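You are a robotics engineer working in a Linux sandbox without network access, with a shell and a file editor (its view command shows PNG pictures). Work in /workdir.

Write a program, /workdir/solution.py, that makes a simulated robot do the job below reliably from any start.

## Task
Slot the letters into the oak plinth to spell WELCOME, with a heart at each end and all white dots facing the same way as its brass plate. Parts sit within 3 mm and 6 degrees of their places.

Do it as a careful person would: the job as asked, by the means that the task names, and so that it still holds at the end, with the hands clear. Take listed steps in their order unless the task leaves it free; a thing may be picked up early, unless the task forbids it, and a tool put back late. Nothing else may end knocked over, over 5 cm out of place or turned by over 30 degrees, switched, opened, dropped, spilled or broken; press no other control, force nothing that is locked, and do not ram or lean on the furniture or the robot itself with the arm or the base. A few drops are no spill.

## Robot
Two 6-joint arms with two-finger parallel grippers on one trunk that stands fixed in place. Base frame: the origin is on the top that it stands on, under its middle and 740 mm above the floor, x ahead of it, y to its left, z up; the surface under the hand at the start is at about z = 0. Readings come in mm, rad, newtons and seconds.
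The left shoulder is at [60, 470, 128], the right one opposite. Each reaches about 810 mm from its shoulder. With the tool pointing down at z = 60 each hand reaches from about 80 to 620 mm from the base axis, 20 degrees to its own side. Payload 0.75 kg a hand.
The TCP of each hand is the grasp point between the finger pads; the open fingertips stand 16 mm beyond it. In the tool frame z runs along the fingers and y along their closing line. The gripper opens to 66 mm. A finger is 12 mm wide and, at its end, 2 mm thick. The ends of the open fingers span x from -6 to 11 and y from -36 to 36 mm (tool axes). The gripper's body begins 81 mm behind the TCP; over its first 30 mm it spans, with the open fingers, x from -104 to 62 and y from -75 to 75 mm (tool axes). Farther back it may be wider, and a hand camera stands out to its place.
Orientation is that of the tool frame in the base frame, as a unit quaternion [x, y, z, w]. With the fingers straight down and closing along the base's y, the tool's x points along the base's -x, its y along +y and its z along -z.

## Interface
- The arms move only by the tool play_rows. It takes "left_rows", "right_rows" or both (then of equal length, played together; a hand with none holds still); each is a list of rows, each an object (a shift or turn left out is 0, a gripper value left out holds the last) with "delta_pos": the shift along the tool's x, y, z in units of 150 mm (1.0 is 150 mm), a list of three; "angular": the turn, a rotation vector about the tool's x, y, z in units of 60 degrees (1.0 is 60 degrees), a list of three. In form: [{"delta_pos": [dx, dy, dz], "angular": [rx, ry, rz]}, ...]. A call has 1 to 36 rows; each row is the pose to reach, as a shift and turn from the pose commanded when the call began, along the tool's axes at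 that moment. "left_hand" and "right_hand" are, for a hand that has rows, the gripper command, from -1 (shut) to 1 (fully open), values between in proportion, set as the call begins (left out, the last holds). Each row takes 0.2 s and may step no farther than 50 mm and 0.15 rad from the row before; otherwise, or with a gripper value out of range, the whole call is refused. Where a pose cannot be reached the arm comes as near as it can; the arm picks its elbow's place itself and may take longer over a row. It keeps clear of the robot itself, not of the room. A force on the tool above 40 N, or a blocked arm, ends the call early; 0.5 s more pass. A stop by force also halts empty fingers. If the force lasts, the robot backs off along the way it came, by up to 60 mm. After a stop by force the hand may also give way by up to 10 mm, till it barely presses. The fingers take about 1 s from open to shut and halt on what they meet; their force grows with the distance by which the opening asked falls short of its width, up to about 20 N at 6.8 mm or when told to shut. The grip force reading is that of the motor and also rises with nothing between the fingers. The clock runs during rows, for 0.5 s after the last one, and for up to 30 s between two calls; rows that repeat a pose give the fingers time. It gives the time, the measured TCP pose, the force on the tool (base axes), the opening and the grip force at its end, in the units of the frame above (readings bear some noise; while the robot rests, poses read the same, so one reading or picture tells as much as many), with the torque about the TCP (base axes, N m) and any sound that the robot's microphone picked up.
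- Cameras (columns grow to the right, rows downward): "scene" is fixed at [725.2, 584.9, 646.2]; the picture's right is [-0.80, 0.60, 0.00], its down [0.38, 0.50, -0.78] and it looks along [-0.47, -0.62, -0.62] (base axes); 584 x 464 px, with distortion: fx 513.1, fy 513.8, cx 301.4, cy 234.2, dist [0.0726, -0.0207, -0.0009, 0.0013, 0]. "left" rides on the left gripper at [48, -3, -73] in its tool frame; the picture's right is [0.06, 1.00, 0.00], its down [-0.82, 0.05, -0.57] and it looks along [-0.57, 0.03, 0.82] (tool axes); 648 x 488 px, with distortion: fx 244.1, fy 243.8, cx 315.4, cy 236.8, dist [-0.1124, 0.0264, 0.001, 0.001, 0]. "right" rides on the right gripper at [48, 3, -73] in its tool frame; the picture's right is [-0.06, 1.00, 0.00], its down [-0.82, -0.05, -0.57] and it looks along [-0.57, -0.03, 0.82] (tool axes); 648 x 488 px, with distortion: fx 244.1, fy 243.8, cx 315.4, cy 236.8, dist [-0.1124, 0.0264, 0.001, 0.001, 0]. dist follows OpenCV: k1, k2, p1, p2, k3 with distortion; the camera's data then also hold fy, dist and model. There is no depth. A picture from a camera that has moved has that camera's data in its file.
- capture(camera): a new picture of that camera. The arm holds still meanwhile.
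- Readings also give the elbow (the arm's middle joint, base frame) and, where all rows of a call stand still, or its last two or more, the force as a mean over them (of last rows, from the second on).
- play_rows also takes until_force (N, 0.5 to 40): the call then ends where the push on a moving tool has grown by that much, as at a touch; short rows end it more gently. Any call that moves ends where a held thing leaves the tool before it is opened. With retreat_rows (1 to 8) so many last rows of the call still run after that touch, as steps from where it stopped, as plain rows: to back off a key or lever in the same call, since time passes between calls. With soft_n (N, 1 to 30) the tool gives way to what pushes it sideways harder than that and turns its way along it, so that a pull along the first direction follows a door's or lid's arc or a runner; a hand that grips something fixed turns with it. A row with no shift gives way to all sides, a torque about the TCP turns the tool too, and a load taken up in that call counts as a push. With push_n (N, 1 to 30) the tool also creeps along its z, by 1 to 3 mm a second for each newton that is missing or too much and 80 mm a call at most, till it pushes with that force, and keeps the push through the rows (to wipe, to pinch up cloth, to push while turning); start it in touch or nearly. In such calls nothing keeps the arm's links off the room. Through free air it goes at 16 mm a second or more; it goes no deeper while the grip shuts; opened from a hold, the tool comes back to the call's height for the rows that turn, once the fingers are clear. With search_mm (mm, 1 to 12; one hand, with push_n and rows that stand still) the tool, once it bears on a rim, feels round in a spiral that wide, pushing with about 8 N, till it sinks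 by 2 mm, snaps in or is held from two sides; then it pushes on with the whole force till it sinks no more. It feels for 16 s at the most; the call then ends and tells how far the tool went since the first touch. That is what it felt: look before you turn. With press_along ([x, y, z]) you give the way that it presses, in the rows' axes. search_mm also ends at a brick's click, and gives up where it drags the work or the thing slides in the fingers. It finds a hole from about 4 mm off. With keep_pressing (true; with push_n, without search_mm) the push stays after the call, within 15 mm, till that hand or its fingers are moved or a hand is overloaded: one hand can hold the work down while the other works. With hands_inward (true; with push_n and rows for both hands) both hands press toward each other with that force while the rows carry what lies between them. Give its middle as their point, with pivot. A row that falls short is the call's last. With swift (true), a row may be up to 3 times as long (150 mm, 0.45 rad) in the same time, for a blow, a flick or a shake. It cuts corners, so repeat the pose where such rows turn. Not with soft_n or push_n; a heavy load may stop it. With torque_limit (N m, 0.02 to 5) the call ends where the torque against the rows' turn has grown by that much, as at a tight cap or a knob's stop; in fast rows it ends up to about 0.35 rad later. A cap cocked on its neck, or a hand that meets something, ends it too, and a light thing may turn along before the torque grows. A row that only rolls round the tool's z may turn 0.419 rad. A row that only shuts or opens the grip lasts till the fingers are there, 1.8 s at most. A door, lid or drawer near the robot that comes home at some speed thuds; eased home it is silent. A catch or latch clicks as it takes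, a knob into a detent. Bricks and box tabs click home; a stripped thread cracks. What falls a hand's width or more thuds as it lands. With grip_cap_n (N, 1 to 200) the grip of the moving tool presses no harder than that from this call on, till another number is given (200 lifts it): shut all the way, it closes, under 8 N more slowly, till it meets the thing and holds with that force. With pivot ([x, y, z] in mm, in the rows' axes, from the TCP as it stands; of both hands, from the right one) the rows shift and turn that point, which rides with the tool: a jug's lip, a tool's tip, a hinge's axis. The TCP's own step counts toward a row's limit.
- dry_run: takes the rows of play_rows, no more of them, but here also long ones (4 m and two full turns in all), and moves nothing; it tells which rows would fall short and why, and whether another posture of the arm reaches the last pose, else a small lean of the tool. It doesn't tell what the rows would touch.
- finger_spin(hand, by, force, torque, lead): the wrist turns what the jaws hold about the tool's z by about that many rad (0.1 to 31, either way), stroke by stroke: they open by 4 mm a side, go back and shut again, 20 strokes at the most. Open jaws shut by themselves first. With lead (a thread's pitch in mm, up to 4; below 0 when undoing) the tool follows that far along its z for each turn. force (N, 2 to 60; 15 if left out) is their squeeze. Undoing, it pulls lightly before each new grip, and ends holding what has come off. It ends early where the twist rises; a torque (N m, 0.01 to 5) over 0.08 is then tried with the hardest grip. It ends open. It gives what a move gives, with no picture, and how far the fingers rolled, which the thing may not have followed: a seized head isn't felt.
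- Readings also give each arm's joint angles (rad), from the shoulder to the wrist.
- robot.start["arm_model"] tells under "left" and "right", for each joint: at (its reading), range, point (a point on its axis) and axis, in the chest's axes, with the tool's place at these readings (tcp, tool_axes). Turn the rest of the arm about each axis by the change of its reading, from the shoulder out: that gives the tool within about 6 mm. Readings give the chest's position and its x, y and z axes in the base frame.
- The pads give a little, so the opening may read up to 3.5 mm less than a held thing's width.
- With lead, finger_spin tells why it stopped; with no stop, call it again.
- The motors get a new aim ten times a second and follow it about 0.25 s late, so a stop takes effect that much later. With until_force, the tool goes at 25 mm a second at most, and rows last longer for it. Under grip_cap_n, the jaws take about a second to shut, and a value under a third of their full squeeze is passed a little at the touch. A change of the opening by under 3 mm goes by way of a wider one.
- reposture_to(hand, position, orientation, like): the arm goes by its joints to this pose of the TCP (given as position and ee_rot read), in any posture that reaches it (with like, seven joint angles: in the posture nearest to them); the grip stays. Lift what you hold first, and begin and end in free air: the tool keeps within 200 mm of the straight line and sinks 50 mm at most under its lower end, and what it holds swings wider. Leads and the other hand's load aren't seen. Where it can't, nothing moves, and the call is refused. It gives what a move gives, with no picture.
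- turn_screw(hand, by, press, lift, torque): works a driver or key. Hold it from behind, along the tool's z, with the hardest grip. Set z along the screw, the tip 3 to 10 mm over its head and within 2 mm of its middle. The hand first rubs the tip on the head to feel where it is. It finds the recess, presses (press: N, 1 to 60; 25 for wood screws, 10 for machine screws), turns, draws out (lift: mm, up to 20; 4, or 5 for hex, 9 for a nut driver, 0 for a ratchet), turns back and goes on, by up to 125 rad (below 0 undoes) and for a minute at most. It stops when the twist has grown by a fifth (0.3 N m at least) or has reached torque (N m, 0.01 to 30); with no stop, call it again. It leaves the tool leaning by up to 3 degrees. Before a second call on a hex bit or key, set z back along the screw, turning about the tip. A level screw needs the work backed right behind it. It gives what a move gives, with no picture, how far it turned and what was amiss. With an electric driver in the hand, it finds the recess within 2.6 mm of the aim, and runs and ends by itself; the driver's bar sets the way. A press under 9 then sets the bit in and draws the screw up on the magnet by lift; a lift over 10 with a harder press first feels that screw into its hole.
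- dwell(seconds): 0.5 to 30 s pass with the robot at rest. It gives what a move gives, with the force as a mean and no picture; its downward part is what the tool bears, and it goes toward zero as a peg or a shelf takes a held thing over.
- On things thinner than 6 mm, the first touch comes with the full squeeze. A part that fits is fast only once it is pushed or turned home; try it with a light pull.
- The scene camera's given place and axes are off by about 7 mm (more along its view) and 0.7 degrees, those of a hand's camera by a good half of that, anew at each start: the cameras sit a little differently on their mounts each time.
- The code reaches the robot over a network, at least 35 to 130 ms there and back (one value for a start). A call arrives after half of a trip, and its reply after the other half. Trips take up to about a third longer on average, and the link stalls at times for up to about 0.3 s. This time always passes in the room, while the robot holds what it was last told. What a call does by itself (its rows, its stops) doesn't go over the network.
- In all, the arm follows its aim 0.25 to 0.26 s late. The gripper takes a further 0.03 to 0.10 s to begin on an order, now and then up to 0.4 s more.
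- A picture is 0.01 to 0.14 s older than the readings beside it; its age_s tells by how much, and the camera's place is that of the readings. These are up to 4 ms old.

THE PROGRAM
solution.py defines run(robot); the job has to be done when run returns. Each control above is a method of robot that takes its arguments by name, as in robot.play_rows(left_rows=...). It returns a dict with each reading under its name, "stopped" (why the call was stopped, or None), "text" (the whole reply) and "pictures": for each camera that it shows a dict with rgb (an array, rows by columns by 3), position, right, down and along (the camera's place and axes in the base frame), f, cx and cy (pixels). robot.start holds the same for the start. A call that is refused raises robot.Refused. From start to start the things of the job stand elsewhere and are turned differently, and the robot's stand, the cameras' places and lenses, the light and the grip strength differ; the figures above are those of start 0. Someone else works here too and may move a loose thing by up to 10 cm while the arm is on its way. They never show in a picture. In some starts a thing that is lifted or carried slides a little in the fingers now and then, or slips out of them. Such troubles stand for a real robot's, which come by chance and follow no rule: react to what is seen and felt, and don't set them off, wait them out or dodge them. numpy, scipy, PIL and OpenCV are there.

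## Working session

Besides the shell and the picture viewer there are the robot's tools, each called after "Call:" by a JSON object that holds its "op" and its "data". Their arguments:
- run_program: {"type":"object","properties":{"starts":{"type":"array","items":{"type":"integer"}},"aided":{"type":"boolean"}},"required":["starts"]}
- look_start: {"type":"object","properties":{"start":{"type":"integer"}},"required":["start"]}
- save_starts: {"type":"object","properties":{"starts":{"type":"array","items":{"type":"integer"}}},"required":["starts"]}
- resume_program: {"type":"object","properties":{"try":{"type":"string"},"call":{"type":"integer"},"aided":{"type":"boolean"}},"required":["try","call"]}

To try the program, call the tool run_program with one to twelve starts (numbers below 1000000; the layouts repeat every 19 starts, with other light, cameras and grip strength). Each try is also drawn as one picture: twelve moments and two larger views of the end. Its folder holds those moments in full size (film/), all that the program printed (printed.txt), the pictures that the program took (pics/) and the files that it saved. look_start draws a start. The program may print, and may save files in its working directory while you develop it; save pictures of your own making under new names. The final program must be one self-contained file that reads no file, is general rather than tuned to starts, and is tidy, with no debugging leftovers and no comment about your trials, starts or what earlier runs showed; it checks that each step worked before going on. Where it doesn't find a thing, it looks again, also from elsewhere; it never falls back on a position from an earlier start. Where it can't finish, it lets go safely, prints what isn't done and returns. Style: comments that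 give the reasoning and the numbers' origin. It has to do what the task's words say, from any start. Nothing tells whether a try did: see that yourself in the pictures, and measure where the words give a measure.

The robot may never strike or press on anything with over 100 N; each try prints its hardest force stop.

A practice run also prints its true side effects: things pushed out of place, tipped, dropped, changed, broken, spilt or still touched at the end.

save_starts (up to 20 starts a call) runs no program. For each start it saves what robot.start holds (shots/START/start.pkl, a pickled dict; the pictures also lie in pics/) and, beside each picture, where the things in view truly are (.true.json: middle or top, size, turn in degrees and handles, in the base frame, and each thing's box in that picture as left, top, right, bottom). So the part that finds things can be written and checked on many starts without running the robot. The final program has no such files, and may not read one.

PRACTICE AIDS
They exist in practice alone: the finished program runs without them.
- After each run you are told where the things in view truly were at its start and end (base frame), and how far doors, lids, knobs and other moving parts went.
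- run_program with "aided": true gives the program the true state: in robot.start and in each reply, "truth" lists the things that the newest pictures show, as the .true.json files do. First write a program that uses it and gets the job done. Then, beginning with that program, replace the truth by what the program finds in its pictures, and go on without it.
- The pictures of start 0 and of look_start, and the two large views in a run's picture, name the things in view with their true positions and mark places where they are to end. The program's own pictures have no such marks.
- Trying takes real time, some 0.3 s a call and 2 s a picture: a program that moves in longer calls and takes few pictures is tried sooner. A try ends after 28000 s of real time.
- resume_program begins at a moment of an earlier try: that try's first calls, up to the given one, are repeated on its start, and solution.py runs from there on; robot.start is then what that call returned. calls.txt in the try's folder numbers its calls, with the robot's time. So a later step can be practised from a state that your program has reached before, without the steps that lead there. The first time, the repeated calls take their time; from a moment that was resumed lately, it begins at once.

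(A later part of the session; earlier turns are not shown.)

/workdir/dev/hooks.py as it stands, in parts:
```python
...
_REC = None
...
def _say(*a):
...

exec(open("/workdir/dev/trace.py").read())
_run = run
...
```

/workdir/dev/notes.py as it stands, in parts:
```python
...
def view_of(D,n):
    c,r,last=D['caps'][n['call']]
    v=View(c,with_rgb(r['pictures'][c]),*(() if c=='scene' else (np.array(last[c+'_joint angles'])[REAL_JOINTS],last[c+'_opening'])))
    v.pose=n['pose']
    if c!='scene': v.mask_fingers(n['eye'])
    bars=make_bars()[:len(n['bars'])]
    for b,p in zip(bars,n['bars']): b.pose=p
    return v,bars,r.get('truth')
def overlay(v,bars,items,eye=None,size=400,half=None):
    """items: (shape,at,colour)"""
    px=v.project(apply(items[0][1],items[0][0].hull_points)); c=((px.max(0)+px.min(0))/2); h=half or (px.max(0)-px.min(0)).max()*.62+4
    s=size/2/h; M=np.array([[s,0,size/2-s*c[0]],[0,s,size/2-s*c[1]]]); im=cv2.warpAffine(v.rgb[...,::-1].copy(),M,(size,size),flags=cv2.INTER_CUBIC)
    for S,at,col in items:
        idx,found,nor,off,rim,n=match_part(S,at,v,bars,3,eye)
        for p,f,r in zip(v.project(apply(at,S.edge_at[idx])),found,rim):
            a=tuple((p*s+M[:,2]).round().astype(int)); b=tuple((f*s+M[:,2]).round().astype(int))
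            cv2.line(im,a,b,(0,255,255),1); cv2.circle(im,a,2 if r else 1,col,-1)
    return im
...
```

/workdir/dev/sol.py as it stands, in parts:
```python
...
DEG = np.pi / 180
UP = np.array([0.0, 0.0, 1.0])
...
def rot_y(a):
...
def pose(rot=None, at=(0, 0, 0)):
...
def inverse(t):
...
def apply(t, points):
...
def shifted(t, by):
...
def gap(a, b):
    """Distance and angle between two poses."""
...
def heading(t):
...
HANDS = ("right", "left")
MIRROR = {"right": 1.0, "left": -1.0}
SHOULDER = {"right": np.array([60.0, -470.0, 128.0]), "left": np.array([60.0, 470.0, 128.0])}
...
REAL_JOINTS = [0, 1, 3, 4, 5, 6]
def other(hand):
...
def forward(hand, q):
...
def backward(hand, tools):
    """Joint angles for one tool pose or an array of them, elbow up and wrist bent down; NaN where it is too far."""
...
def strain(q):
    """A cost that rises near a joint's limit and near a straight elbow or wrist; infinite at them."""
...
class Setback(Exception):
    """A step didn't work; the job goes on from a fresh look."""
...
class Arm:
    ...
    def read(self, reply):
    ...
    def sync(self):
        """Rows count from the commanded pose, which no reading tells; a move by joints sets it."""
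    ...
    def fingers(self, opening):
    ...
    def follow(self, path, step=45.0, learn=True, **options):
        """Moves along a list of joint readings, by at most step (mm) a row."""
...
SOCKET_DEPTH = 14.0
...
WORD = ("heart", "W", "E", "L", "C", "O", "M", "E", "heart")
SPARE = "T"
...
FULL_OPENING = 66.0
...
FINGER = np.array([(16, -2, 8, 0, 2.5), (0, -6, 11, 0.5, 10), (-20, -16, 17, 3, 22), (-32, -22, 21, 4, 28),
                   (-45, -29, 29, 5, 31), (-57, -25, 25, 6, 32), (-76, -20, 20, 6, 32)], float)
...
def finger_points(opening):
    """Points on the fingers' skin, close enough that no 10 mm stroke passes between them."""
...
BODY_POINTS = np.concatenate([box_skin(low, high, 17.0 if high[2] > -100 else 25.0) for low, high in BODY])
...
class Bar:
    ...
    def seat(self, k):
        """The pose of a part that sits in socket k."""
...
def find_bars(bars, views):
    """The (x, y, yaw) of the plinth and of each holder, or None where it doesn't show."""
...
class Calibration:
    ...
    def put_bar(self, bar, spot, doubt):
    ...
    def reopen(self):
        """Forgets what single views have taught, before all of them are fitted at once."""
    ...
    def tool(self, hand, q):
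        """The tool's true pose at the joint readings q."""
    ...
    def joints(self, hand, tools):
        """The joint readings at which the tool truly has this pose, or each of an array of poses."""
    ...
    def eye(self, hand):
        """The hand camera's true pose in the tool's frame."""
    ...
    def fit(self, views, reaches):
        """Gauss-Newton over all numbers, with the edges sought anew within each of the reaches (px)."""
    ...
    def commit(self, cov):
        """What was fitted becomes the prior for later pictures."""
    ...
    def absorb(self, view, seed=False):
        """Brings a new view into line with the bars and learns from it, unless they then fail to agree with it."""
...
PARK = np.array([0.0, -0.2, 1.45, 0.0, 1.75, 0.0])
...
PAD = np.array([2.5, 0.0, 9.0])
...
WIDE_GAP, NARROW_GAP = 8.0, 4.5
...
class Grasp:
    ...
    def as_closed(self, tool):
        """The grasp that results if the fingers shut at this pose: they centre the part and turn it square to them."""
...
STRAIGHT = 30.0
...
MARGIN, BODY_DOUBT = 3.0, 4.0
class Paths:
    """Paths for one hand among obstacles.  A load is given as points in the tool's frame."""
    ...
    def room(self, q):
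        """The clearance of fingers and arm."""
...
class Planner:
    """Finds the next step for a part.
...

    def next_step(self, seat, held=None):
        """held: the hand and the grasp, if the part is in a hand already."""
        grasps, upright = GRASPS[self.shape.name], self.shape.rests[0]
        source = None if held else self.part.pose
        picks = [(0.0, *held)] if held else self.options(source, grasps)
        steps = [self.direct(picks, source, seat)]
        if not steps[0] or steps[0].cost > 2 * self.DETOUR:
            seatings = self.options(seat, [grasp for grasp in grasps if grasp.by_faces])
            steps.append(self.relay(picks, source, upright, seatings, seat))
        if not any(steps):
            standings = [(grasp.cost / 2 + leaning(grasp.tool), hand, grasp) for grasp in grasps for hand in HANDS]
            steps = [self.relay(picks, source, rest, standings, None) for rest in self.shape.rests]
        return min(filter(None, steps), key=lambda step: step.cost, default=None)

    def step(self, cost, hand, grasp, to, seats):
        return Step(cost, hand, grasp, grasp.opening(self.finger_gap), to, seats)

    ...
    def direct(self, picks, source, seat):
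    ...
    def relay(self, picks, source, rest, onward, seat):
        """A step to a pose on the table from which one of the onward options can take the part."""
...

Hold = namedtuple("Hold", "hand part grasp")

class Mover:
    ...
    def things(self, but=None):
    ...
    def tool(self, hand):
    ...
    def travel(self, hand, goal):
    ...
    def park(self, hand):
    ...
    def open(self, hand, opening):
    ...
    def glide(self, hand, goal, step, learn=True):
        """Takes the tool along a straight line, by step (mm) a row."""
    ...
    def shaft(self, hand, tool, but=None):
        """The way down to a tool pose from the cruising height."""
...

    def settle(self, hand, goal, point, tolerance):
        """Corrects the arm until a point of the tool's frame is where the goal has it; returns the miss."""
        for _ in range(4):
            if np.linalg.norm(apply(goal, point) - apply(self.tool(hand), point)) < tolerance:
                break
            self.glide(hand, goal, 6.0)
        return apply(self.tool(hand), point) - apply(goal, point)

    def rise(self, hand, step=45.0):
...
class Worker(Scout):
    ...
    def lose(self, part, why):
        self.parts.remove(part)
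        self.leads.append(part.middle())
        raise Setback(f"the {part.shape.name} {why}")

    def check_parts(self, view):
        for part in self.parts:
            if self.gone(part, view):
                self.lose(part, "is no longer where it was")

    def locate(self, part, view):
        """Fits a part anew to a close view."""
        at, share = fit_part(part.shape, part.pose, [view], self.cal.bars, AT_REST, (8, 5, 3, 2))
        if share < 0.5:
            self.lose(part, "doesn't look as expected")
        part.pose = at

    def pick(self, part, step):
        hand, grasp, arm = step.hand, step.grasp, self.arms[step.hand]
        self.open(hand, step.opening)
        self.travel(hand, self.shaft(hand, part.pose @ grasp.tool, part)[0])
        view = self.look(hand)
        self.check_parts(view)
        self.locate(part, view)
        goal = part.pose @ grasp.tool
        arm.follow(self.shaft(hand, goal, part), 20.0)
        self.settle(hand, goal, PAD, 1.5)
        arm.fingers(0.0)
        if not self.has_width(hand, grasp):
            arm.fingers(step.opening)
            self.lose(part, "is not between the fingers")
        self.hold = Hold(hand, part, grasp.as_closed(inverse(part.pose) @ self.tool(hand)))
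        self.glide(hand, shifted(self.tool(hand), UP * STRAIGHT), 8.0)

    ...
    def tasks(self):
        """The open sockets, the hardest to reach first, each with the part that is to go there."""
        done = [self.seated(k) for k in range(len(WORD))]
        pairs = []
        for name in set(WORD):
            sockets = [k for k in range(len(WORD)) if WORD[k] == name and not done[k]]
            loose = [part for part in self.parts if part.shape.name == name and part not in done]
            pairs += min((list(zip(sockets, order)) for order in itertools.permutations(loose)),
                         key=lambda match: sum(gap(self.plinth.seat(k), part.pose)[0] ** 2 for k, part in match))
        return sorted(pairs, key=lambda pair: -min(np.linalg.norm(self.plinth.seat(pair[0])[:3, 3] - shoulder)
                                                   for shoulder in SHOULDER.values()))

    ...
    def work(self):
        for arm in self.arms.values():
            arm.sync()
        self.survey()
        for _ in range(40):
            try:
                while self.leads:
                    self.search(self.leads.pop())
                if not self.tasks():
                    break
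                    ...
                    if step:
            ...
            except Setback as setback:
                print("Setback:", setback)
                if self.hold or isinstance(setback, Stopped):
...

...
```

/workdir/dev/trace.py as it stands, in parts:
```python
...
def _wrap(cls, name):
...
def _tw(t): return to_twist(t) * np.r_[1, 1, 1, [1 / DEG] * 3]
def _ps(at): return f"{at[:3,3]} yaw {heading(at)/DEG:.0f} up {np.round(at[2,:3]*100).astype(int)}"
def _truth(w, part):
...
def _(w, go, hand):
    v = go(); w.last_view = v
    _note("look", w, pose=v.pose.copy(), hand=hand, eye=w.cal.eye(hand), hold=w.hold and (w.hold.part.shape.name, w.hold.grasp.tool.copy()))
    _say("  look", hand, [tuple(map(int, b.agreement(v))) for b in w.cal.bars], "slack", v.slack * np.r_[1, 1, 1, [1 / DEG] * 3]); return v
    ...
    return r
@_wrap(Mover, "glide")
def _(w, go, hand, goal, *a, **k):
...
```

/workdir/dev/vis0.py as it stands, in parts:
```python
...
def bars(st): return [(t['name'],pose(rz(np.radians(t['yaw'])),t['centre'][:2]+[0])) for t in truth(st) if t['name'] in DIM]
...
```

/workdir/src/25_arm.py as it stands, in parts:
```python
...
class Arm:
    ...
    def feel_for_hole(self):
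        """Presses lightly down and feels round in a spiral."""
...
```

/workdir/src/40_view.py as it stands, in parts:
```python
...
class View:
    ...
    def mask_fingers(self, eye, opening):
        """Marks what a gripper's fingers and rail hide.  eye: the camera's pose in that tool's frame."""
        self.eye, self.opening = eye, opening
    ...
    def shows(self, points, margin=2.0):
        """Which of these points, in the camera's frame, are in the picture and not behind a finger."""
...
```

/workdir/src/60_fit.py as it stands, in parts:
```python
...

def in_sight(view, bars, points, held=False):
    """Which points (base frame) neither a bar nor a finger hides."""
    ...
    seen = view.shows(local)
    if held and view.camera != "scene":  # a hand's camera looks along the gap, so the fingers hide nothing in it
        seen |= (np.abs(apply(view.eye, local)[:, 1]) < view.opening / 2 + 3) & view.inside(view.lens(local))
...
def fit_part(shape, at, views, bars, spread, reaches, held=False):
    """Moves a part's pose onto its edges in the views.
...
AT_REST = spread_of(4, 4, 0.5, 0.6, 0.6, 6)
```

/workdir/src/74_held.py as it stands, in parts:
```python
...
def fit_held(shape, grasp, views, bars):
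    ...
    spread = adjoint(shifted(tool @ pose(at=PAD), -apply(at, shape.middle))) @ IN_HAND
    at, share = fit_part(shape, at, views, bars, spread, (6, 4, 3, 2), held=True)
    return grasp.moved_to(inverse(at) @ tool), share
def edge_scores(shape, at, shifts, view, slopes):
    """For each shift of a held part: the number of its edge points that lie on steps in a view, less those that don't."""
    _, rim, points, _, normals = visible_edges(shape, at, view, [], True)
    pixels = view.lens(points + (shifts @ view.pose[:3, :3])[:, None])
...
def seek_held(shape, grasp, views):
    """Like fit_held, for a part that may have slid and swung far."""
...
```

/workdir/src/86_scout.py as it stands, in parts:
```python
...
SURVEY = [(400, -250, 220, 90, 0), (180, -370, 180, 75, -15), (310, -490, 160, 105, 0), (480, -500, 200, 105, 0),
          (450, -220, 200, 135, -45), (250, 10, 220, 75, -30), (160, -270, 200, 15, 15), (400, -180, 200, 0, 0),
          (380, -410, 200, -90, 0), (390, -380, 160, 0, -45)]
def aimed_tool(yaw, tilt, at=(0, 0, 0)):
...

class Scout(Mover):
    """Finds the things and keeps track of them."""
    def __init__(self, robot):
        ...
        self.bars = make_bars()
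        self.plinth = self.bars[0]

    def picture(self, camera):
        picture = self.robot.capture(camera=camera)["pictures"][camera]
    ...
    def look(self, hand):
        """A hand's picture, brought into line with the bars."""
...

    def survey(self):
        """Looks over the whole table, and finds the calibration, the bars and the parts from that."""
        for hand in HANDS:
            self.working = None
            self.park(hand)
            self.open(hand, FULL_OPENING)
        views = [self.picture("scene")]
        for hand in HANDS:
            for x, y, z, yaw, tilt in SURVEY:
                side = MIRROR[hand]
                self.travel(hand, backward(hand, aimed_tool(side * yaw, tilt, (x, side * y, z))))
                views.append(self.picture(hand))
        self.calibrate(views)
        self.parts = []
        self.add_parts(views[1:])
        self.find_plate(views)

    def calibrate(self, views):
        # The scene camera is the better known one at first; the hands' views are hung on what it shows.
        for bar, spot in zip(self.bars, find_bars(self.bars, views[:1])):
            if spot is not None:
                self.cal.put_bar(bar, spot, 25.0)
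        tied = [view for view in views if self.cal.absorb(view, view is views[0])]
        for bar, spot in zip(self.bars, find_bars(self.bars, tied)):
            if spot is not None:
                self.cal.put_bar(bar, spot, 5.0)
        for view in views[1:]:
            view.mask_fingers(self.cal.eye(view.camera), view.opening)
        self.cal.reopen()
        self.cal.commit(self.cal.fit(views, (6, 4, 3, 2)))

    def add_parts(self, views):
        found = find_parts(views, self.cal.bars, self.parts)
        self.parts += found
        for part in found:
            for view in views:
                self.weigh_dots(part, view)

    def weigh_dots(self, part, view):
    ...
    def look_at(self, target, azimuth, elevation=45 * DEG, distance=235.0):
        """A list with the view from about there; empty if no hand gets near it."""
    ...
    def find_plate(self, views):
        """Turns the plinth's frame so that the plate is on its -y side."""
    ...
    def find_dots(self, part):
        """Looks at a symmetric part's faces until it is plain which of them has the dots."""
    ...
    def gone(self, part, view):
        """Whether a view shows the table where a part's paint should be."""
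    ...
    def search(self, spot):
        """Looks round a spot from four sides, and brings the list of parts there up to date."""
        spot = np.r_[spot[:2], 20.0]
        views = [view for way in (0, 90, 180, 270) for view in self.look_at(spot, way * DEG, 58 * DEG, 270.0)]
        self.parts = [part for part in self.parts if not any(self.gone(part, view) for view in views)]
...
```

```bash
cd /workdir && python3 - <<'E'
p='src/60_fit.py'; s=open(p).read()
s=s.replace('def in_sight(view, bars, points, held=False):','def in_sight(view, bars, points):').replace('if held and view.camera != "scene":  #','if view.camera != "scene":  #')
s=s.replace(', held=False)',')').replace(', held)',')')
open(p,'w').write(s)
p='src/74_held.py'; s=open(p).read()
s=s.replace(', held=True)',')').replace('[], True)','[])')
open(p,'w').write(s)
p='src/40_view.py'; s=open(p).read()
s=s.replace('''"""Marks what a gripper's fingers and rail hide.  eye: the camera's pose in that tool's frame."""''','''"""Marks where the hand's own fingers and rail hide the room.  eye: the camera's pose in the tool's frame."""''')
open(p,'w').write(s)

p='src/80_plan.py'; s=open(p).read()
s=s.replace('''    def next_step(self, seat, held=None):
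        """held: the hand and the grasp, if the part is in a hand already."""''','''    def next_step(self, seat, held=None, regrasp=False):
        """held: the hand and the grasp, if the part is in a hand already; regrasp: that grasp shall not seat it."""''')
s=s.replace("steps = [self.direct(picks, source, seat)]","steps = [None if regrasp else self.direct(picks, source, seat)]")
s=s.replace('''    def step(self, cost''','''    def last_resort(self, hand, grasp):
        """A step that lets a held part down on a free spot just as it hangs under the upright tool."""
        hanging = pose(rot_y(np.pi)) @ inverse(grasp.tool)
        points = apply(hanging, self.shape.hull_points)
        hanging = shifted(hanging, -np.r_[points.mean(0)[:2], min(points[:, 2].min(), -FINGER[0, 0] - 2 * MARGIN)])
        return self.relay([(0.0, hand, grasp)], None, hanging, [(0.0, hand, grasp)], None)

    def step(self, cost''')
open(p,'w').write(s)

p='src/84_mover.py'; s=open(p).read()
s=s.replace('Hold = namedtuple("Hold", "hand part grasp")','# look: what fit_held made of the grasp when that was last known, to compare later pictures with.\nHold = namedtuple("Hold", "hand part grasp look", defaults=[None])')
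s=s.replace('''        """Corrects the arm until a point of the tool's frame is where the goal has it; returns the miss."""
        for _ in range(4):
            if np.linalg.norm(apply(goal, point) - apply(self.tool(hand), point)) < tolerance:
                break
            self.glide(hand, goal, 6.0)
        return apply(self.tool(hand), point) - apply(goal, point)
''','''        """Corrects the arm until a point of the tool's frame is where the goal has it."""
        # A move ends within about 1.5 mm; more corrections don't better that.
        for tolerance in (1.5, 2.0, 2.5, 5.0):
            if np.linalg.norm(apply(goal, point) - apply(self.tool(hand), point)) < tolerance:
                return
            self.glide(hand, goal, 6.0)
        raise Setback("something is in the hand's way")
''').replace('def settle(self, hand, goal, point, tolerance):','def settle(self, hand, goal, point):')
open(p,'w').write(s)

p='src/86_scout.py'; s=open(p).read()
a=s.index('    def survey(self):'); b=s.index('    def add_parts')
s=s[:a]+'''    def survey(self):
        """Looks over the whole table, and finds the calibration, the bars and the parts from that."""
        # Each further survey looks from a little elsewhere.
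        shift, turn = [(0, 0), (30, 12), (15, -12)][self.surveys % 3]
        self.surveys += 1
        for hand in HANDS:
            self.park(hand)
            self.open(hand, FULL_OPENING)
        views = [self.picture("scene")]
        for hand, (x, y, z, yaw, tilt) in itertools.product(HANDS, SURVEY):
            side = MIRROR[hand]
            q = backward(hand, aimed_tool(side * (yaw + turn), tilt, (x, side * y, z + shift)))
            if not turn or strain(q) < np.inf and Paths(self.cal, hand, [], FULL_OPENING).room(q) > 10:
                self.travel(hand, q)
                views.append(self.picture(hand))
        self.calibrate(views)
        self.update_parts(views[1:])
        self.find_plate(views)

    def calibrate(self, views):
        # The scene camera is the better known one at first; the hands' views are hung on what it shows.
        self.place_bars(views[:1], 25.0)
        tied = [view for view in views if self.cal.absorb(view, view is views[0])]
        self.place_bars(tied or views, 5.0)
        if len(self.cal.bars) < len(self.bars):
            raise Setback("the plinth and the two holders were not all found")
        for view in views[1:]:
            view.mask_fingers(self.cal.eye(view.camera), view.opening)
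        self.cal.reopen()
        self.cal.commit(self.cal.fit(views, (6, 4, 3, 2)))

    def place_bars(self, views, doubt):
        for bar, spot in zip(self.bars, find_bars(self.bars, views)):
            if spot is not None:
                self.cal.put_bar(bar, spot, doubt)

'''+s[b:]
s=s.replace('''    def add_parts(self, views):
        found =''','''    def update_parts(self, views):
        """Drops the parts that the views show to be gone, and adds those that are new in them."""
        self.parts = [part for part in self.parts if not any(self.gone(part, view) for view in views)]
        found =''')
a=s.index('        views = [view for way in (0, 90')
s=s[:a]+'''        self.update_parts([view for way in (0, 90, 180, 270) for view in self.look_at(spot, way * DEG, 58 * DEG, 270.0)])


'''
s=s.replace("        self.plinth = self.bars[0]\n","        self.plinth = self.bars[0]\n        self.surveys = 0\n")
open(p,'w').write(s)
E
cat > src/88_handler.py <<'E'
# The tenon waits this high over its socket, or over the table, for the last picture.
HOVER = 8.0
# Where the right hand shows a part, and where it looks at one that the left shows (as in SURVEY): the
# camera is then 270 mm from the part's face, and the grippers are 70 mm apart.
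SHOW, WATCH = (300, -80, 200, 0, 0), (300, -78, 272, 90, -50)


class Handler(Scout):
    """Picks the parts up and puts them down."""

    def __init__(self, robot):
        super().__init__(robot)
        # Spots where a part was last known to be, and has to be sought.
        self.leads = []

    def lose(self, part, why):
        self.parts.remove(part)
        self.leads.append(part.middle())
        raise Setback(f"the {part.shape.name} {why}")

    def check_parts(self, view):
        for part in self.parts:
            if self.gone(part, view):
                self.lose(part, "is no longer where it was")

    def locate(self, part, view):
        """Fits a part anew to a close view."""
        at, share = fit_part(part.shape, part.pose, [view], self.cal.bars, AT_REST, (8, 5, 3, 2))
        if share < 0.5:
            self.lose(part, "doesn't look as expected")
        part.pose = at

    def pick(self, part, step):
        hand, grasp, arm = step.hand, step.grasp, self.arms[step.hand]
        self.open(hand, step.opening)
        self.travel(hand, self.shaft(hand, part.pose @ grasp.tool, part)[0])
        view = self.look(hand)
        self.check_parts(view)
        self.locate(part, view)
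        goal = part.pose @ grasp.tool
        arm.follow(self.shaft(hand, goal, part), 20.0)
        self.settle(hand, goal, PAD)
        arm.fingers(0.0)
        if not self.has_width(hand, grasp):
            arm.fingers(step.opening)
            self.lose(part, "is not between the fingers")
        self.hold = Hold(hand, part, grasp.as_closed(inverse(part.pose) @ self.tool(hand)))
        self.note_hold(self.look(hand))
        self.glide(hand, shifted(self.tool(hand), UP * STRAIGHT), 8.0)

    def has_width(self, hand, grasp):
        # The pads give by up to 3.5 mm.
        return -5 < self.arms[hand].opening - grasp.width < 2.5

    def note_hold(self, view):
        self.hold = self.hold._replace(look=fit_held(self.hold.part.shape, self.hold.grasp, [view], self.cal.bars))

    def check_hold(self, tolerance):
        """Checks that the part hasn't slid by more than a tolerance (mm).

        The hand's own camera sees the part edge on, which shows a change well, but not the new pose.
        """
        hand, part, grasp, (before, share_before) = self.hold
        now, share = fit_held(part.shape, grasp, [self.look(hand)], self.cal.bars)
        ends = np.array([(0, 0, 0), apply(grasp.tool, PAD)])
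        slide = np.linalg.norm(apply(before.tool @ inverse(now.tool), ends) - ends, axis=1).max()
        if not self.has_width(hand, grasp) or slide > tolerance or share < max(0.6 * share_before, 0.3):
            raise Setback(f"the {part.shape.name} has slid in the fingers")

    def measure_hold(self):
        """Shows the held part to the other hand's camera, and finds the grasp from both hands' pictures."""
        hand, part, grasp, _ = self.hold
        viewer = other(hand)
        self.travel(hand, self.cal.joints(hand, listed_tool(hand, *SHOW)))
        self.open(viewer, FULL_OPENING)
        self.arms[viewer].follow([self.cal.joints(viewer, listed_tool(viewer, *WATCH))])
        views = [self.look(hand), self.look(viewer)]
        self.arms[viewer].follow([PARK])
        self.hold = Hold(hand, part, seek_held(part.shape, grasp, views)[0])
        self.note_hold(views[0])

    def put(self, step):
        hand, part, grasp, _ = self.hold
        arm = self.arms[hand]

        def above(height):
            # Each picture betters the plinth's pose.
            return shifted(self.plinth.seat(step.socket) if step.seats else step.to, UP * height) @ grasp.tool

        def height():
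            return (self.tool(hand) @ inverse(grasp.tool))[2, 3] - (above(0) @ inverse(grasp.tool))[2, 3]

        rim = SOCKET_DEPTH if step.seats else 0.0
        self.travel(hand, self.shaft(hand, above(rim + HOVER))[0])
        self.check_hold(2.0)
        arm.follow(self.shaft(hand, above(rim + HOVER)), 20.0)
        self.check_hold(2.0)
        if step.seats:
            self.glide(hand, above(rim + 3), 4.0)
            self.settle(hand, above(rim + 3), inverse(grasp.tool)[:3, 3])
            # Should the tenon miss its socket, the soft arm presses with about 1 N for each mm that it is held back.
            self.glide(hand, above(rim - 9), 4.0, learn=False)
            if height() > rim - 5:
                arm.feel_for_hole()
        for _ in range(2):
            if height() > 1.0:
                self.glide(hand, shifted(self.tool(hand), -UP * min(height() + 1, 10)), 4.0, learn=False)
        if height() > 4:
            raise Setback(f"the {part.shape.name} doesn't go down")
        self.check_hold(6.0)
        part.pose = above(0) @ inverse(grasp.tool)
        self.hold = None
        arm.fingers(step.opening)
        self.rise(hand, 20.0)
        self.locate(part, self.look(hand))


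E
cat > src/90_job.py <<'E'
class Job(Handler):
    """Decides what to do next, until the word stands."""

    MOST_TURNS, MOST_SURVEYS = 90, 5

    def __init__(self, robot):
        super().__init__(robot)
        # The step under way, and how often it has been tried with the present grasp.
        self.step, self.tries = None, 0
        self.failures = Counter()

    def seated(self, k):
        return next((part for part in self.parts if part.shape.name == WORD[k]
                     and np.all(np.array(gap(part.pose, self.plinth.seat(k))) < (3, 6 * DEG))), None)

    def missing(self):
        return (Counter(WORD + (SPARE,)) - Counter(part.shape.name for part in self.parts)).total()

    def tasks(self):
        """The open sockets, the hardest to reach first, each with the part that is to go there."""
        done = [self.seated(k) for k in range(len(WORD))]
        pairs = []
        for name in sorted(set(WORD)):
            sockets = [k for k in range(len(WORD)) if WORD[k] == name and not done[k]]
            loose = [part for part in self.parts if part.shape.name == name and part not in done]
            pairs += min((list(zip(sockets, order)) for order in itertools.permutations(loose)),
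                         key=lambda match: sum(gap(self.plinth.seat(k), part.pose)[0] ** 2 for k, part in match))
        return sorted(pairs, key=lambda pair: -min(np.linalg.norm(self.plinth.seat(pair[0])[:3, 3] - shoulder)
                                                   for shoulder in SHOULDER.values()))

    def plan(self, k, part):
        held = self.hold and (self.hold.hand, self.hold.grasp)
        for finger_gap in (WIDE_GAP, NARROW_GAP):
            planner = Planner(self.cal, self.things(part), part, finger_gap, self.failures[k])
            step = planner.next_step(self.plinth.seat(k), held, regrasp=bool(held) and self.tries >= 3)
            if step and not (held and self.tries >= 5):
                return step._replace(socket=k)
        step = held and planner.last_resort(*held)
        return step and step._replace(socket=k)

    def move_a_part(self):
        """Takes one part a step on; False if none can be taken."""
        tasks = self.tasks()
        while tasks:
            k, part = tasks.pop(0)
            self.find_dots(part)
            self.step, self.tries = self.plan(k, part), 0
            if self.step:
                self.pick(part, self.step)
                self.put(self.step)
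                return True
            # Its neighbours may be in the way, so they come first.
            tasks.sort(key=lambda task: np.linalg.norm(task[1].middle() - part.middle()))
        return False

    def recover(self):
        """Gets the arm clear after a setback, and puts down what it still holds."""
        hand = self.working
        if hand:
            self.rise(hand, 20.0)
            self.arms[hand].sync()
        if self.hold and not self.has_width(hand, self.hold.grasp):
            part, part.pose = self.hold.part, self.tool(hand) @ inverse(self.hold.grasp.tool)
            self.open(hand, FULL_OPENING)
            self.hold = None
            self.lose(part, "has slipped out")
        if self.hold:
            self.tries += 1
            self.measure_hold()
            self.step = self.plan(self.step.socket, self.hold.part) or self.step
            self.put(self.step)

    def inspect(self):
        """Looks the finished word over; False if a part then turns out not to be seated."""
        for middle in (1, 4, 7):
            target = self.plinth.seat(middle)[:3, 3] + 45 * UP
            views = self.look_at(target, heading(self.plinth.pose) - np.pi / 2)
            views = views or self.look_at(target, heading(self.plinth.pose) + np.pi / 2)
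            for view, part in itertools.product(views, [self.seated(k) for k in range(middle - 1, middle + 2)]):
                self.locate(part, view)
                self.weigh_dots(part, view)
        return not self.tasks()

    def advance(self):
        """Does the next thing; False when there is nothing more that can be done."""
        if self.leads:
            self.search(self.leads.pop())
        elif self.missing() > self.given_up and self.surveys < self.MOST_SURVEYS:
            self.survey()
            self.given_up = self.missing() if self.surveys > 1 else 0
        elif self.move_a_part():
            pass
        elif not self.open_sockets():
            return not self.inspect()
        elif self.surveys < self.MOST_SURVEYS:
            self.survey()
        else:
            return False
        return True

    def open_sockets(self):
        return [k for k in range(len(WORD)) if not self.seated(k)]

    def work(self):
        for arm in self.arms.values():
            arm.sync()
        self.given_up, upset = 0, False
        for _ in range(self.MOST_TURNS):
            try:
                if upset:
                    self.recover()
                    upset = False
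                elif not self.advance():
                    break
            except Setback as setback:
                print("Setback:", setback)
                upset = True
                if self.step:
                    self.failures[self.step.socket] += 1
        self.park(self.working)
        print("Not seated:", [WORD[k] for k in self.open_sockets()])


def run(robot):
    Job(robot).work()
E
python3 - <<'E'
p='/workdir/src/86_scout.py'; s=open(p).read()
s=s.replace('''class Scout(''','''def listed_tool(hand, x, y, z, yaw, tilt):
    """A pose that is listed for the right hand, for either hand."""
    return aimed_tool(MIRROR[hand] * yaw, tilt, (x, MIRROR[hand] * y, z))


class Scout(''')
s=s.replace('''            side = MIRROR[hand]
            q = backward(hand, aimed_tool(side * (yaw + turn), tilt, (x, side * y, z + shift)))
''','''            q = backward(hand, listed_tool(hand, x, y, z + shift, yaw + turn, tilt))
''')
open(p,'w').write(s)
p='/workdir/dev/trace.py'; s=open(p).read()
s=s.replace('Worker','Handler')
a=s.index('@_wrap(Handler, "check_hold")'); b=s.index('@_wrap(Mover, "glide")')
s=s[:a]+'''_fh = fit_held
def fit_held(shape, grasp, views, bars):
    global _LAST
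    _LAST = r = _fh(shape, grasp, views, bars); return r
def _held_truth(w):
    h = w.hold; h.part.pose = w.tool(h.hand) @ inverse(h.grasp.tool); return _truth(w, h.part)
@_wrap(Handler, "note_hold")
def _(w, go, *a):
    go(); h = w.hold; _say("  note", _tw(h.grasp.tool @ inverse(h.look[0].tool)), "share %.2f" % h.look[1], _held_truth(w))
@_wrap(Handler, "check_hold")
def _(w, go, *a):
    try: go()
    finally: h = w.hold; _say("  check", _tw(h.look[0].tool @ inverse(_LAST[0].tool)), "share %.2f" % _LAST[1], "open", w.arms[h.hand].opening, _held_truth(w))
    if _os.path.exists("/workdir/dev/FORCE") and not w.tries: raise Setback("forced")
@_wrap(Handler, "measure_hold")
def _(w, go, *a):
    old = w.hold.grasp.tool; go(); _say("  MEASURED", _tw(old @ inverse(w.hold.grasp.tool)), "pad", apply(w.hold.grasp.tool, PAD))
@_wrap(Handler, "put")
def _(w, go, s):
    if w.tries: _say("PUT again", "SEAT" if s.seats else _ps(s.to), "cost %.1f" % s.cost)
    go()
@_wrap(Arm, "feel_for_hole")
def _(a, go):
    go(); _say("  FEEL", _REC.log[-2][2]["text"][-260:].replace("\\n", " "))
'''+s[b:]
s=s.replace("w.hold and (w.hold.part.shape.name, w.hold.grasp.tool.copy())","w.hold and (w.hold.part.shape.name, w.hold.grasp.tool.copy(), w.hold.hand)")
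open(p,'w').write(s)
p='/workdir/dev/notes.py'; s=open(p).read()
s=s.replace("[REAL_JOINTS],last[c+'_opening'])))","[REAL_JOINTS],)))").replace("v.mask_fingers(n['eye'])","v.mask_fingers(n['eye'],last[c+'_opening'])").replace("bars,3,eye)","bars,3)")
open(p,'w').write(s)
E
./build.sh dev && cd dev && python3 - <<'E'
from sol import *
for h in HANDS:
    for L in (SHOW,WATCH):
        q=backward(h,listed_tool(h,*L)); print(h,q.round(2),strain(q))
    P=[forward(h,q) for q in np.linspace(PARK,q,8)]
    print([ (round(np.abs(apply(t,np.r_[BODY_POINTS,finger_points(66)])[:,1]).min()), round(apply(t,np.r_[BODY_POINTS,finger_points(66)])[:,2].min())) for t in P])
E
touch FORCE
```

```text
right [ 1.02  0.35  1.19 -0.    1.6   1.02] 0.0
right [ 0.78 -0.06  1.74  0.75  0.92 -1.08] 0.0
[(392, 314), (341, 296), (294, 283), (243, 272), (191, 265), (148, 261), (105, 258), (64, 256)]
left [ 1.02  0.35  1.19 -0.    1.6   1.02] 0.0
left [ 0.78 -0.06  1.74  0.75  0.92 -1.08] 0.0
[(392, 314), (341, 296), (294, 283), (243, 272), (191, 265), (148, 261), (105, 258), (64, 256)]
```

Call:
{"op": "run_program", "data": {"starts": [0,13], "aided": true}}

```text
start 0: the program ran to its end; ended at 1891 s after 886 calls; force stops 0; side effects: none; picture: runs/013_start0/film.png
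truly, at the start (base frame, mm): oak plinth middle [509.0, -91.0, 15.0], turned 80.0 degrees; dotted heart middle [209.0, -197.0, 31.0], turned 31.0 degrees; dotted double-you letter middle [225.0, 197.0, 40.0], turned -56.0 degrees; dotted ee letter middle [231.0, -345.0, 40.0], turned 146.0 degrees; dotted ell letter middle [306.0, 171.0, 40.0], turned -160.0 degrees; dotted cee letter middle [299.0, -166.0, 40.0], turned 160.0 degrees; dotted oh letter middle [239.0, -53.0, 40.0], turned -132.0 degrees; dotted em letter middle [516.0, -433.0, 40.0], turned 71.0 degrees; dotted ee letter middle [460.0, 292.0, 40.0], turned 36.0 degrees; dotted heart middle [264.0, 91.0, 31.0], turned -152.0 degrees; dotted tee letter middle [385.0, -215.0, 46.0], turned 90.0 degrees; letter holder middle [385.0, 135.0, 10.0], turned 90.0 degrees; letter holder middle [385.0, -295.0, 10.0], turned 90.0 degrees
truly, at the end (base frame, mm): oak plinth middle [509.0, -91.0, 15.0], turned 80.0 degrees; dotted heart middle [209.0, -197.0, 31.0], turned 31.0 degrees; dotted double-you letter middle [225.0, 197.0, 40.0], turned -56.0 degrees; dotted ee letter middle [231.0, -345.0, 40.0], turned 146.0 degrees; dotted ell letter middle [306.0, 171.0, 40.0], turned -160.0 degrees; dotted cee letter middle [299.0, -166.0, 40.0], turned 160.0 degrees; dotted oh letter middle [520.0, -35.0, 56.0], turned 80.0 degrees; dotted em letter middle [529.0, 21.0, 56.0], turned 80.0 degrees; dotted ee letter middle [539.0, 77.0, 56.0], turned 80.0 degrees; dotted heart middle [264.0, 91.0, 31.0], turned -152.0 degrees; letter holder middle [385.0, -295.0, 10.0], turned 90.0 degrees; dotted tee letter middle [385.0, -215.0, 46.0], turned 90.0 degrees
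Setback: the way down is not clear
Setback: the way down is not clear
Setback: the way down is not clear
Setback: the way down is not clear
Setback: the way down is not clear
Setback: the way down is not clear
Setback: the way down is not clear
Setback: the way down is not clear
Setback: the way down is not clear
Setback: the way down is not clear
Setback: the way down is not clear
Setback: the way down is not clear
Setback: the way down is not clear
Setback: the way down is not clear
Setback: the way down is not clear
Setback: the way down is not clear
Setback: the M has slid in the fingers
Setback: the way down is not clear
Setback: forced
Setback: the way down is not clear
Setback: the way down is not clear
Setback: the way down is not clear
Setback: the way down is not clear
Setback: the way down is not clear
Setback: the way down is not clear
Setback: the way down is not clear
Setback: the way down is not clear
Setback: the way down is not clear
Setback: the way down is not clear
Setback: the way down is not clear
Setback: the way down is not clear
Setback: the way down is not clear
Setback: the way down is not clear
Setback: the way down is not clear
Setback: the way down is not clear
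Setback: the way down is not clear
Setback: the way down is not clear
Setback: the way down is not clear
Setback: the way down is not clear
Setback: the way down is not clear
Setback: the way down is not clear
Setback: the way down is not clear
Setback: the way down is not clear
Setback: the way down is not clear
Setback: the way down is not clear
Setback: the way down is not clear
Setback: the way down is not clear
Setback: the way down is not clear
Setback: the way down is not clear
Setback: the way down is not clear
Setback: the way down is not clear
Setback: the way down is not clear
Setback: the way down is not clear
Setback: the way down is not clear
Setback: the way down is not clear
Setback: the way down is not clear
Setback: stopped in row 9 (left hand): the held thing left the tool; the commanded pose is now the measured one
Setback: the E has slipped out
Setback: forced
Setback: forced
Setback: the E has slid in the fingers
Setback: the heart doesn't look as expected
Not seated: ['heart', 'W', 'E', 'L', 'C', 'heart']
real 1693 cpu 228 calls 886

start 13: the program ran to its end; ended at 1861 s after 813 calls; force stops 0; side effects: none; picture: runs/013_start13/film.png
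truly, at the start (base frame, mm): oak plinth middle [477.0, -83.0, 15.0], turned 92.0 degrees; dotted heart middle [189.0, -229.0, 31.0], turned 133.0 degrees; dotted double-you letter middle [344.0, 195.0, 46.0], turned 91.0 degrees; dotted ee letter middle [228.0, -307.0, 40.0], turned -112.0 degrees; dotted ell letter middle [239.0, 77.0, 40.0], turned 62.0 degrees; dotted cee letter middle [241.0, -123.0, 40.0], turned 152.0 degrees; dotted oh letter middle [348.0, -45.0, 46.0], turned 91.0 degrees; dotted em letter middle [403.0, -390.0, 40.0], turned 12.0 degrees; dotted ee letter middle [227.0, 316.0, 40.0], turned 134.0 degrees; dotted heart middle [213.0, 1.0, 31.0], turned -37.0 degrees; dotted tee letter middle [335.0, -215.0, 46.0], turned 90.0 degrees; letter holder middle [345.0, 115.0, 10.0], turned 91.0 degrees; letter holder middle [335.0, -295.0, 10.0], turned 90.0 degrees
truly, at the end (base frame, mm): oak plinth middle [477.0, -83.0, 15.0], turned 92.0 degrees; dotted heart middle [486.0, -311.0, 47.0], turned 92.0 degrees; dotted double-you letter middle [484.0, -254.0, 56.0], turned 92.0 degrees; dotted ee letter middle [482.0, -197.0, 56.0], turned 93.0 degrees; dotted ell letter middle [480.0, -140.0, 56.0], turned 92.0 degrees; dotted cee letter middle [477.0, -83.0, 56.0], turned 93.0 degrees; dotted oh letter middle [476.0, -26.0, 56.0], turned 92.0 degrees; dotted em letter middle [473.0, 31.0, 56.0], turned 92.0 degrees; dotted ee letter middle [471.0, 87.0, 56.0], turned 92.0 degrees; dotted heart middle [469.0, 145.0, 47.0], turned 92.0 degrees; letter holder middle [335.0, -295.0, 10.0], turned 90.0 degrees; dotted tee letter middle [335.0, -215.0, 46.0], turned 90.0 degrees
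Setback: forced
Setback: the M has slid in the fingers
Setback: the M has slid in the fingers
Setback: the M has slid in the fingers
Setback: forced
Setback: the M has slid in the fingers
Setback: forced
Setback: forced
Setback: the L has slid in the fingers
Setback: forced
Setback: the heart has slid in the fingers
Setback: the heart has slid in the fingers
Setback: the heart has slid in the fingers
Setback: forced
Setback: forced
Setback: the heart has slid in the fingers
Setback: the L doesn't look as expected
Setback: the L doesn't look as expected
Setback: the L doesn't look as expected
Setback: the L doesn't look as expected
Setback: the L doesn't look as expected
Setback: the L doesn't look as expected
Setback: the L doesn't look as expected
Setback: the L doesn't look as expected
Setback: the L doesn't look as expected
Setback: the L doesn't look as expected
Setback: the L doesn't look as expected
Setback: the L doesn't look as expected
Setback: the L doesn't look as expected
Setback: the L doesn't look as expected
Setback: the L doesn't look as expected
Setback: the E has slid in the fingers
Setback: the way down is not clear
Setback: the way down is not clear
Setback: the E has slid in the fingers
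Setback: the L doesn't look as expected
Setback: the L doesn't look as expected
Setback: the L doesn't look as expected
Setback: the L doesn't look as expected
Not seated: ['L']
real 1440 cpu 133 calls 813
```

```bash
cd /workdir; rm -f dev/FORCE; grep -v "glide miss\|  look" runs/013_start0/log.txt | cut -c1-190 | awk '/way down/{n++; if(n>4&&n!=17&&n!=18) next} {print}' | head -75
```

```text
[53] SURVEY ['[507.9 -90.    0. ] yaw 80 up [  0   0 100]', '[ 384.5 -294.     0. ] yaw 90 up [  0   0 100]', '[383.9 135.7   0. ] yaw 90 up [  0   0 100]']
[53]     M [ 514.8 -431.6    0.5] yaw 71 up [  0   0 100] 1.6
[53]     O [238.7 -52.6  -0.2] yaw -133 up [ -1  -1 100] 1.0
[53]     W [224.1 197.7   0.5] yaw -55 up [  0   0 100] 1.1
[53]     E [ 230.5 -344.4    0.4] yaw 146 up [  0   0 100] inf
[53]     E [458.3 292.    0.2] yaw 36 up [  0   0 100] inf
[53]     C [ 298.7 -166.4   -0.4] yaw 160 up [  0   1 100] inf
[53]     T [ 384.4 -214.2    6.1] yaw 90 up [  0   0 100] 0.8
[53]     L [305.  170.7   0.4] yaw -160 up [  0   0 100] inf
[53]     heart [ 208.6 -196.8    0.2] yaw 31 up [  0   0 100] 1.6
[53]     heart [262.9  91.6  -0.2] yaw -152 up [  0   0 100] 1.5
[53] PICK M->6 right A pad [-13.   0.  57.] x [0.9 0.  0.5] lean 30>30 cost 3.3 SEAT
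[58]   locate M [-0.1 -0.2  0.2 -0.  -0.  -0.2] share 1.00 TRUTH d [-1.1  1.3  0.2] dyaw 0.3 tilt 0 (est 0.1)
[61]   note [ 0.3 -1.  -0.  -0.8 -0.6 -0.1] share 0.79 TRUTH d [-0.9  1.6  0.3] dyaw 0.2 tilt 1 (est 0.2)
[62]   held 17.4 20.4 off plan [-0.2  0.   0.9  0.   0.1  0. ]
[62] SETBACK the way down is not clear
[69]   note [ 0.5 -0.   0.2 -0.  -0.5 -0. ] share 0.77 TRUTH d [-1.   0.9  0.3] dyaw 0.4 tilt 30 (est 30.1)
[69]   MEASURED [-0.  -1.  -0.3 -0.9 -0.2  0.2] pad [-12.5   0.2  56.5]
[69] PUT again SEAT cost 2.3
[69] SETBACK the way down is not clear
[75]   note [ 0.7  0.2  0.   0.2 -0.5  0. ] share 0.77 TRUTH d [-1.4  1.3  0.7] dyaw 0.5 tilt 30 (est 29.9)
[75]   MEASURED [-0.2 -0.3  0.2 -0.2  0.1  0. ] pad [-12.4   0.3  56.3]
[75] PUT again SEAT cost 2.3
[75] SETBACK the way down is not clear
[81]   note [ 0.5  0.1  0.1  0.1 -0.4 -0.1] share 0.77 TRUTH d [-1.3  0.4 -0. ] dyaw 0.2 tilt 30 (est 29.9)
[81]   MEASURED [ 0.1  0.  -0.1  0.  -0.1 -0.1] pad [-12.4   0.2  56.4]
[81] PUT again [170.   0.   0.] yaw 150 up [  0   0 100] cost 9.1
[83]   check [-0.3 -0.1  0.1 -0.1  0.2 -0.2] share 0.77 open 17.4 TRUTH d [-0.8  0.3 -0.1] dyaw 0.0 tilt 1 (est 0.5)
[85]   check [-0.1 -0.1  0.1 -0.1  0.1 -0.3] share 0.75 open 17.4 TRUTH d [-1.1  0.4  0.5] dyaw 0.2 tilt 0 (est 0.2)
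[87]   check [-0.2 -0.   0.1 -0.   0.1 -0.3] share 0.75 open 17.4 TRUTH d [-1.1  1.5 -0.3] dyaw 0.1 tilt 0 (est 0.2)
[90]   locate M [ 1.2  1.   0.3 -0.1 -0.  -0.1] share 1.00 TRUTH d [-0.6  0.7 -0.2] dyaw -0.1 tilt 0 (est 0.1)
[90] PICK M->6 right A pad [-13.   0.  57.] x [0.9 0.  0.5] lean 30>30 cost 3.9 SEAT
[92]   locate M [ 0.  -0.   0.3 -0.1 -0.  -0. ] share 1.00 TRUTH d [-0.6  0.7  0.1] dyaw -0.2 tilt 0 (est 0.1)
[95]   note [ 0.8 -0.5 -0.1 -0.3 -0.4  0. ] share 0.75 TRUTH d [-0.7  0.5  1.1] dyaw -0.1 tilt 0 (est 0.2)
[96]   held 17.4 20.2 off plan [0.5 0.  0.8 0.  0.2 0. ]
[96] SETBACK the way down is not clear
[103]   note [ 0.6  0.1  0.1  0.1 -0.5  0.1] share 0.77 TRUTH d [-1.3  0.9 -1.7] dyaw 0.2 tilt 30 (est 30.1)
[103]   MEASURED [ 0.2 -0.6 -0.2 -0.4  0.1  0.2] pad [-12.5   0.2  56.8]
[103] PUT again SEAT cost 2.0
[109]   note [ 0.4  0.1  0.2  0.1 -0.4  0. ] share 0.77 TRUTH d [-0.7  0.5  1.7] dyaw 0.1 tilt 30 (est 30.0)
[109]   MEASURED [ 0.3 -0.1 -0.2 -0.  -0.2  0. ] pad [-12.6   0.3  57. ]
[109] PUT again SEAT cost 2.1
[115]   note [ 0.5  0.1  0.1  0.1 -0.4 -0. ] share 0.77 TRUTH d [-0.8 -0.2 -1.7] dyaw 0.4 tilt 30 (est 29.9)
[115]   MEASURED [ 0.1 -0.   0.1 -0.  -0.1 -0. ] pad [-12.6   0.3  57. ]
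[115] PUT again [170.   0.   0.] yaw -165 up [  0   0 100] cost 9.9
[117]   check [-0.3  0.   0.1  0.   0.2 -0. ] share 0.81 open 17.4 TRUTH d [-0.6  1.5  0.3] dyaw -0.1 tilt 0 (est 0.2)
[119]   check [-0.4  0.1  0.1  0.1  0.3 -0. ] share 0.77 open 17.4 TRUTH d [-0.9  1.6  0.6] dyaw 0.1 tilt 1 (est 0.5)
[121]   check [-0.4  0.1  0.2  0.1  0.2 -0. ] share 0.79 open 17.4 TRUTH d [-0.8  1.3  0. ] dyaw 0.1 tilt 1 (est 0.4)
[124]   locate M [ 1.5  1.4  0.3  0.  -0.  -0.2] share 1.00 TRUTH d [-1.1  0.3 -0.2] dyaw -0.2 tilt 0 (est 0.0)
[124] PICK M->6 right A pad [-11.   0.  61.] x [0.9 0.  0.5] lean 30>30 cost 4.6 SEAT
[126]   locate M [-0.   0.3  0.3  0.  -0.   0.1] share 1.00 TRUTH d [-1.   0.1  0.1] dyaw -0.0 tilt 0 (est 0.1)
[129]   note [ 0.3 -1.4 -0.2 -1.1 -0.1 -0.1] share 0.67 TRUTH d [-0.7  0.1  0.1] dyaw 0.4 tilt 1 (est 0.2)
[130]   held 17.4 20.7 off plan [0.5 0.  1.6 0.  0.1 0. ]
[137]   note [ 0.  -0.2  0.5 -0.1 -0.  -0.1] share 0.67 TRUTH d [-1.9  1.8 -0.2] dyaw 0.4 tilt 30 (est 29.6)
[137]   MEASURED [ 0.5 -1.3 -0.7 -1.  -0.3 -0. ] pad [-10.    0.2  60.7]
[137] PUT again [170.   0.   0.] yaw -165 up [  0   0 100] cost 8.8
[139]   check [-0.1 -0.1  0.  -0.1  0.1 -0.1] share 0.69 open 17.4 TRUTH d [-1.3  0.8  0.9] dyaw 0.0 tilt 0 (est 0.0)
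[141]   check [ 0. -0. -0. -0. -0. -0.] share 0.67 open 17.4 TRUTH d [-0.4  1.2 -0.2] dyaw 0.2 tilt 0 (est 0.3)
[143]   check [ 0.2  0.1  0.   0.1 -0.2  0.1] share 0.67 open 17.4 TRUTH d [-0.5  0.5  1.1] dyaw 0.4 tilt 0 (est 0.3)
[146]   locate M [ 1.   2.   0.3  0.1 -0.   0.3] share 1.00 TRUTH d [-0.4  0.9 -0.2] dyaw 0.3 tilt 0 (est 0.1)
[146] PICK M->6 right A pad [-15.   0.  61.] x [0.9 0.  0.5] lean 30>30 cost 3.4 SEAT
[148]   locate M [ 0.2  0.1  0.3  0.  -0.1 -0.1] share 1.00 TRUTH d [-0.5  0.8  0.1] dyaw 0.2 tilt 0 (est 0.2)
[152]   note [ 0.2  0.   0.1  0.1 -0.5  0.3] share 0.83 TRUTH d [-0.7  0.4  0.1] dyaw -0.1 tilt 0 (est 0.1)
[153]   held 17.4 19.9 off plan [-0.4  0.   2.3  0.   0.   0. ]
[160]   note [ 0.5  0.2  0.2  0.2 -0.5  0.1] share 0.81 TRUTH d [-1.3  1.8  0.5] dyaw -0.3 tilt 30 (est 29.8)
[160]   MEASURED [-0.3 -0.2 -0.  -0.   0.   0.4] pad [-13.8   0.3  58.8]
[160] PUT again SEAT cost 2.0
[166]   note [ 0.6  0.3  0.3  0.2 -0.7 -0. ] share 0.81 TRUTH d [-1.5  1.   0.9] dyaw 0.6 tilt 30 (est 30.0)
[166]   MEASURED [ 0.  -0.1 -0.2 -0.1  0.1  0.1] pad [-13.9   0.3  59.1]
[166] PUT again SEAT cost 2.0
[172]   note [ 0.3  0.2  0.3  0.1 -0.3 -0.1] share 0.79 TRUTH d [-1.8  1.6  0.1] dyaw 0.2 tilt 30 (est 29.9)
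[172]   MEASURED [ 0.1 -0.1 -0.  -0.1 -0.2 -0. ] pad [-13.9   0.3  59.1]
[172] PUT again [170.   0.   0.] yaw 120 up [  0   0 100] cost 8.7
[174]   check [ 0.3 -0.1  0.1 -0.1 -0.3 -0.1] share 0.79 open 17.4 TRUTH d [-0.4 -0.3 -0.1] dyaw 0.4 tilt 0 (est 0.2)
[176]   check [ 0.4 -0.1  0.1 -0.1 -0.3 -0.2] share 0.79 open 17.4 TRUTH d [-1.1  0.4  0.5] dyaw 0.0 tilt 0 (est 0.2)
```

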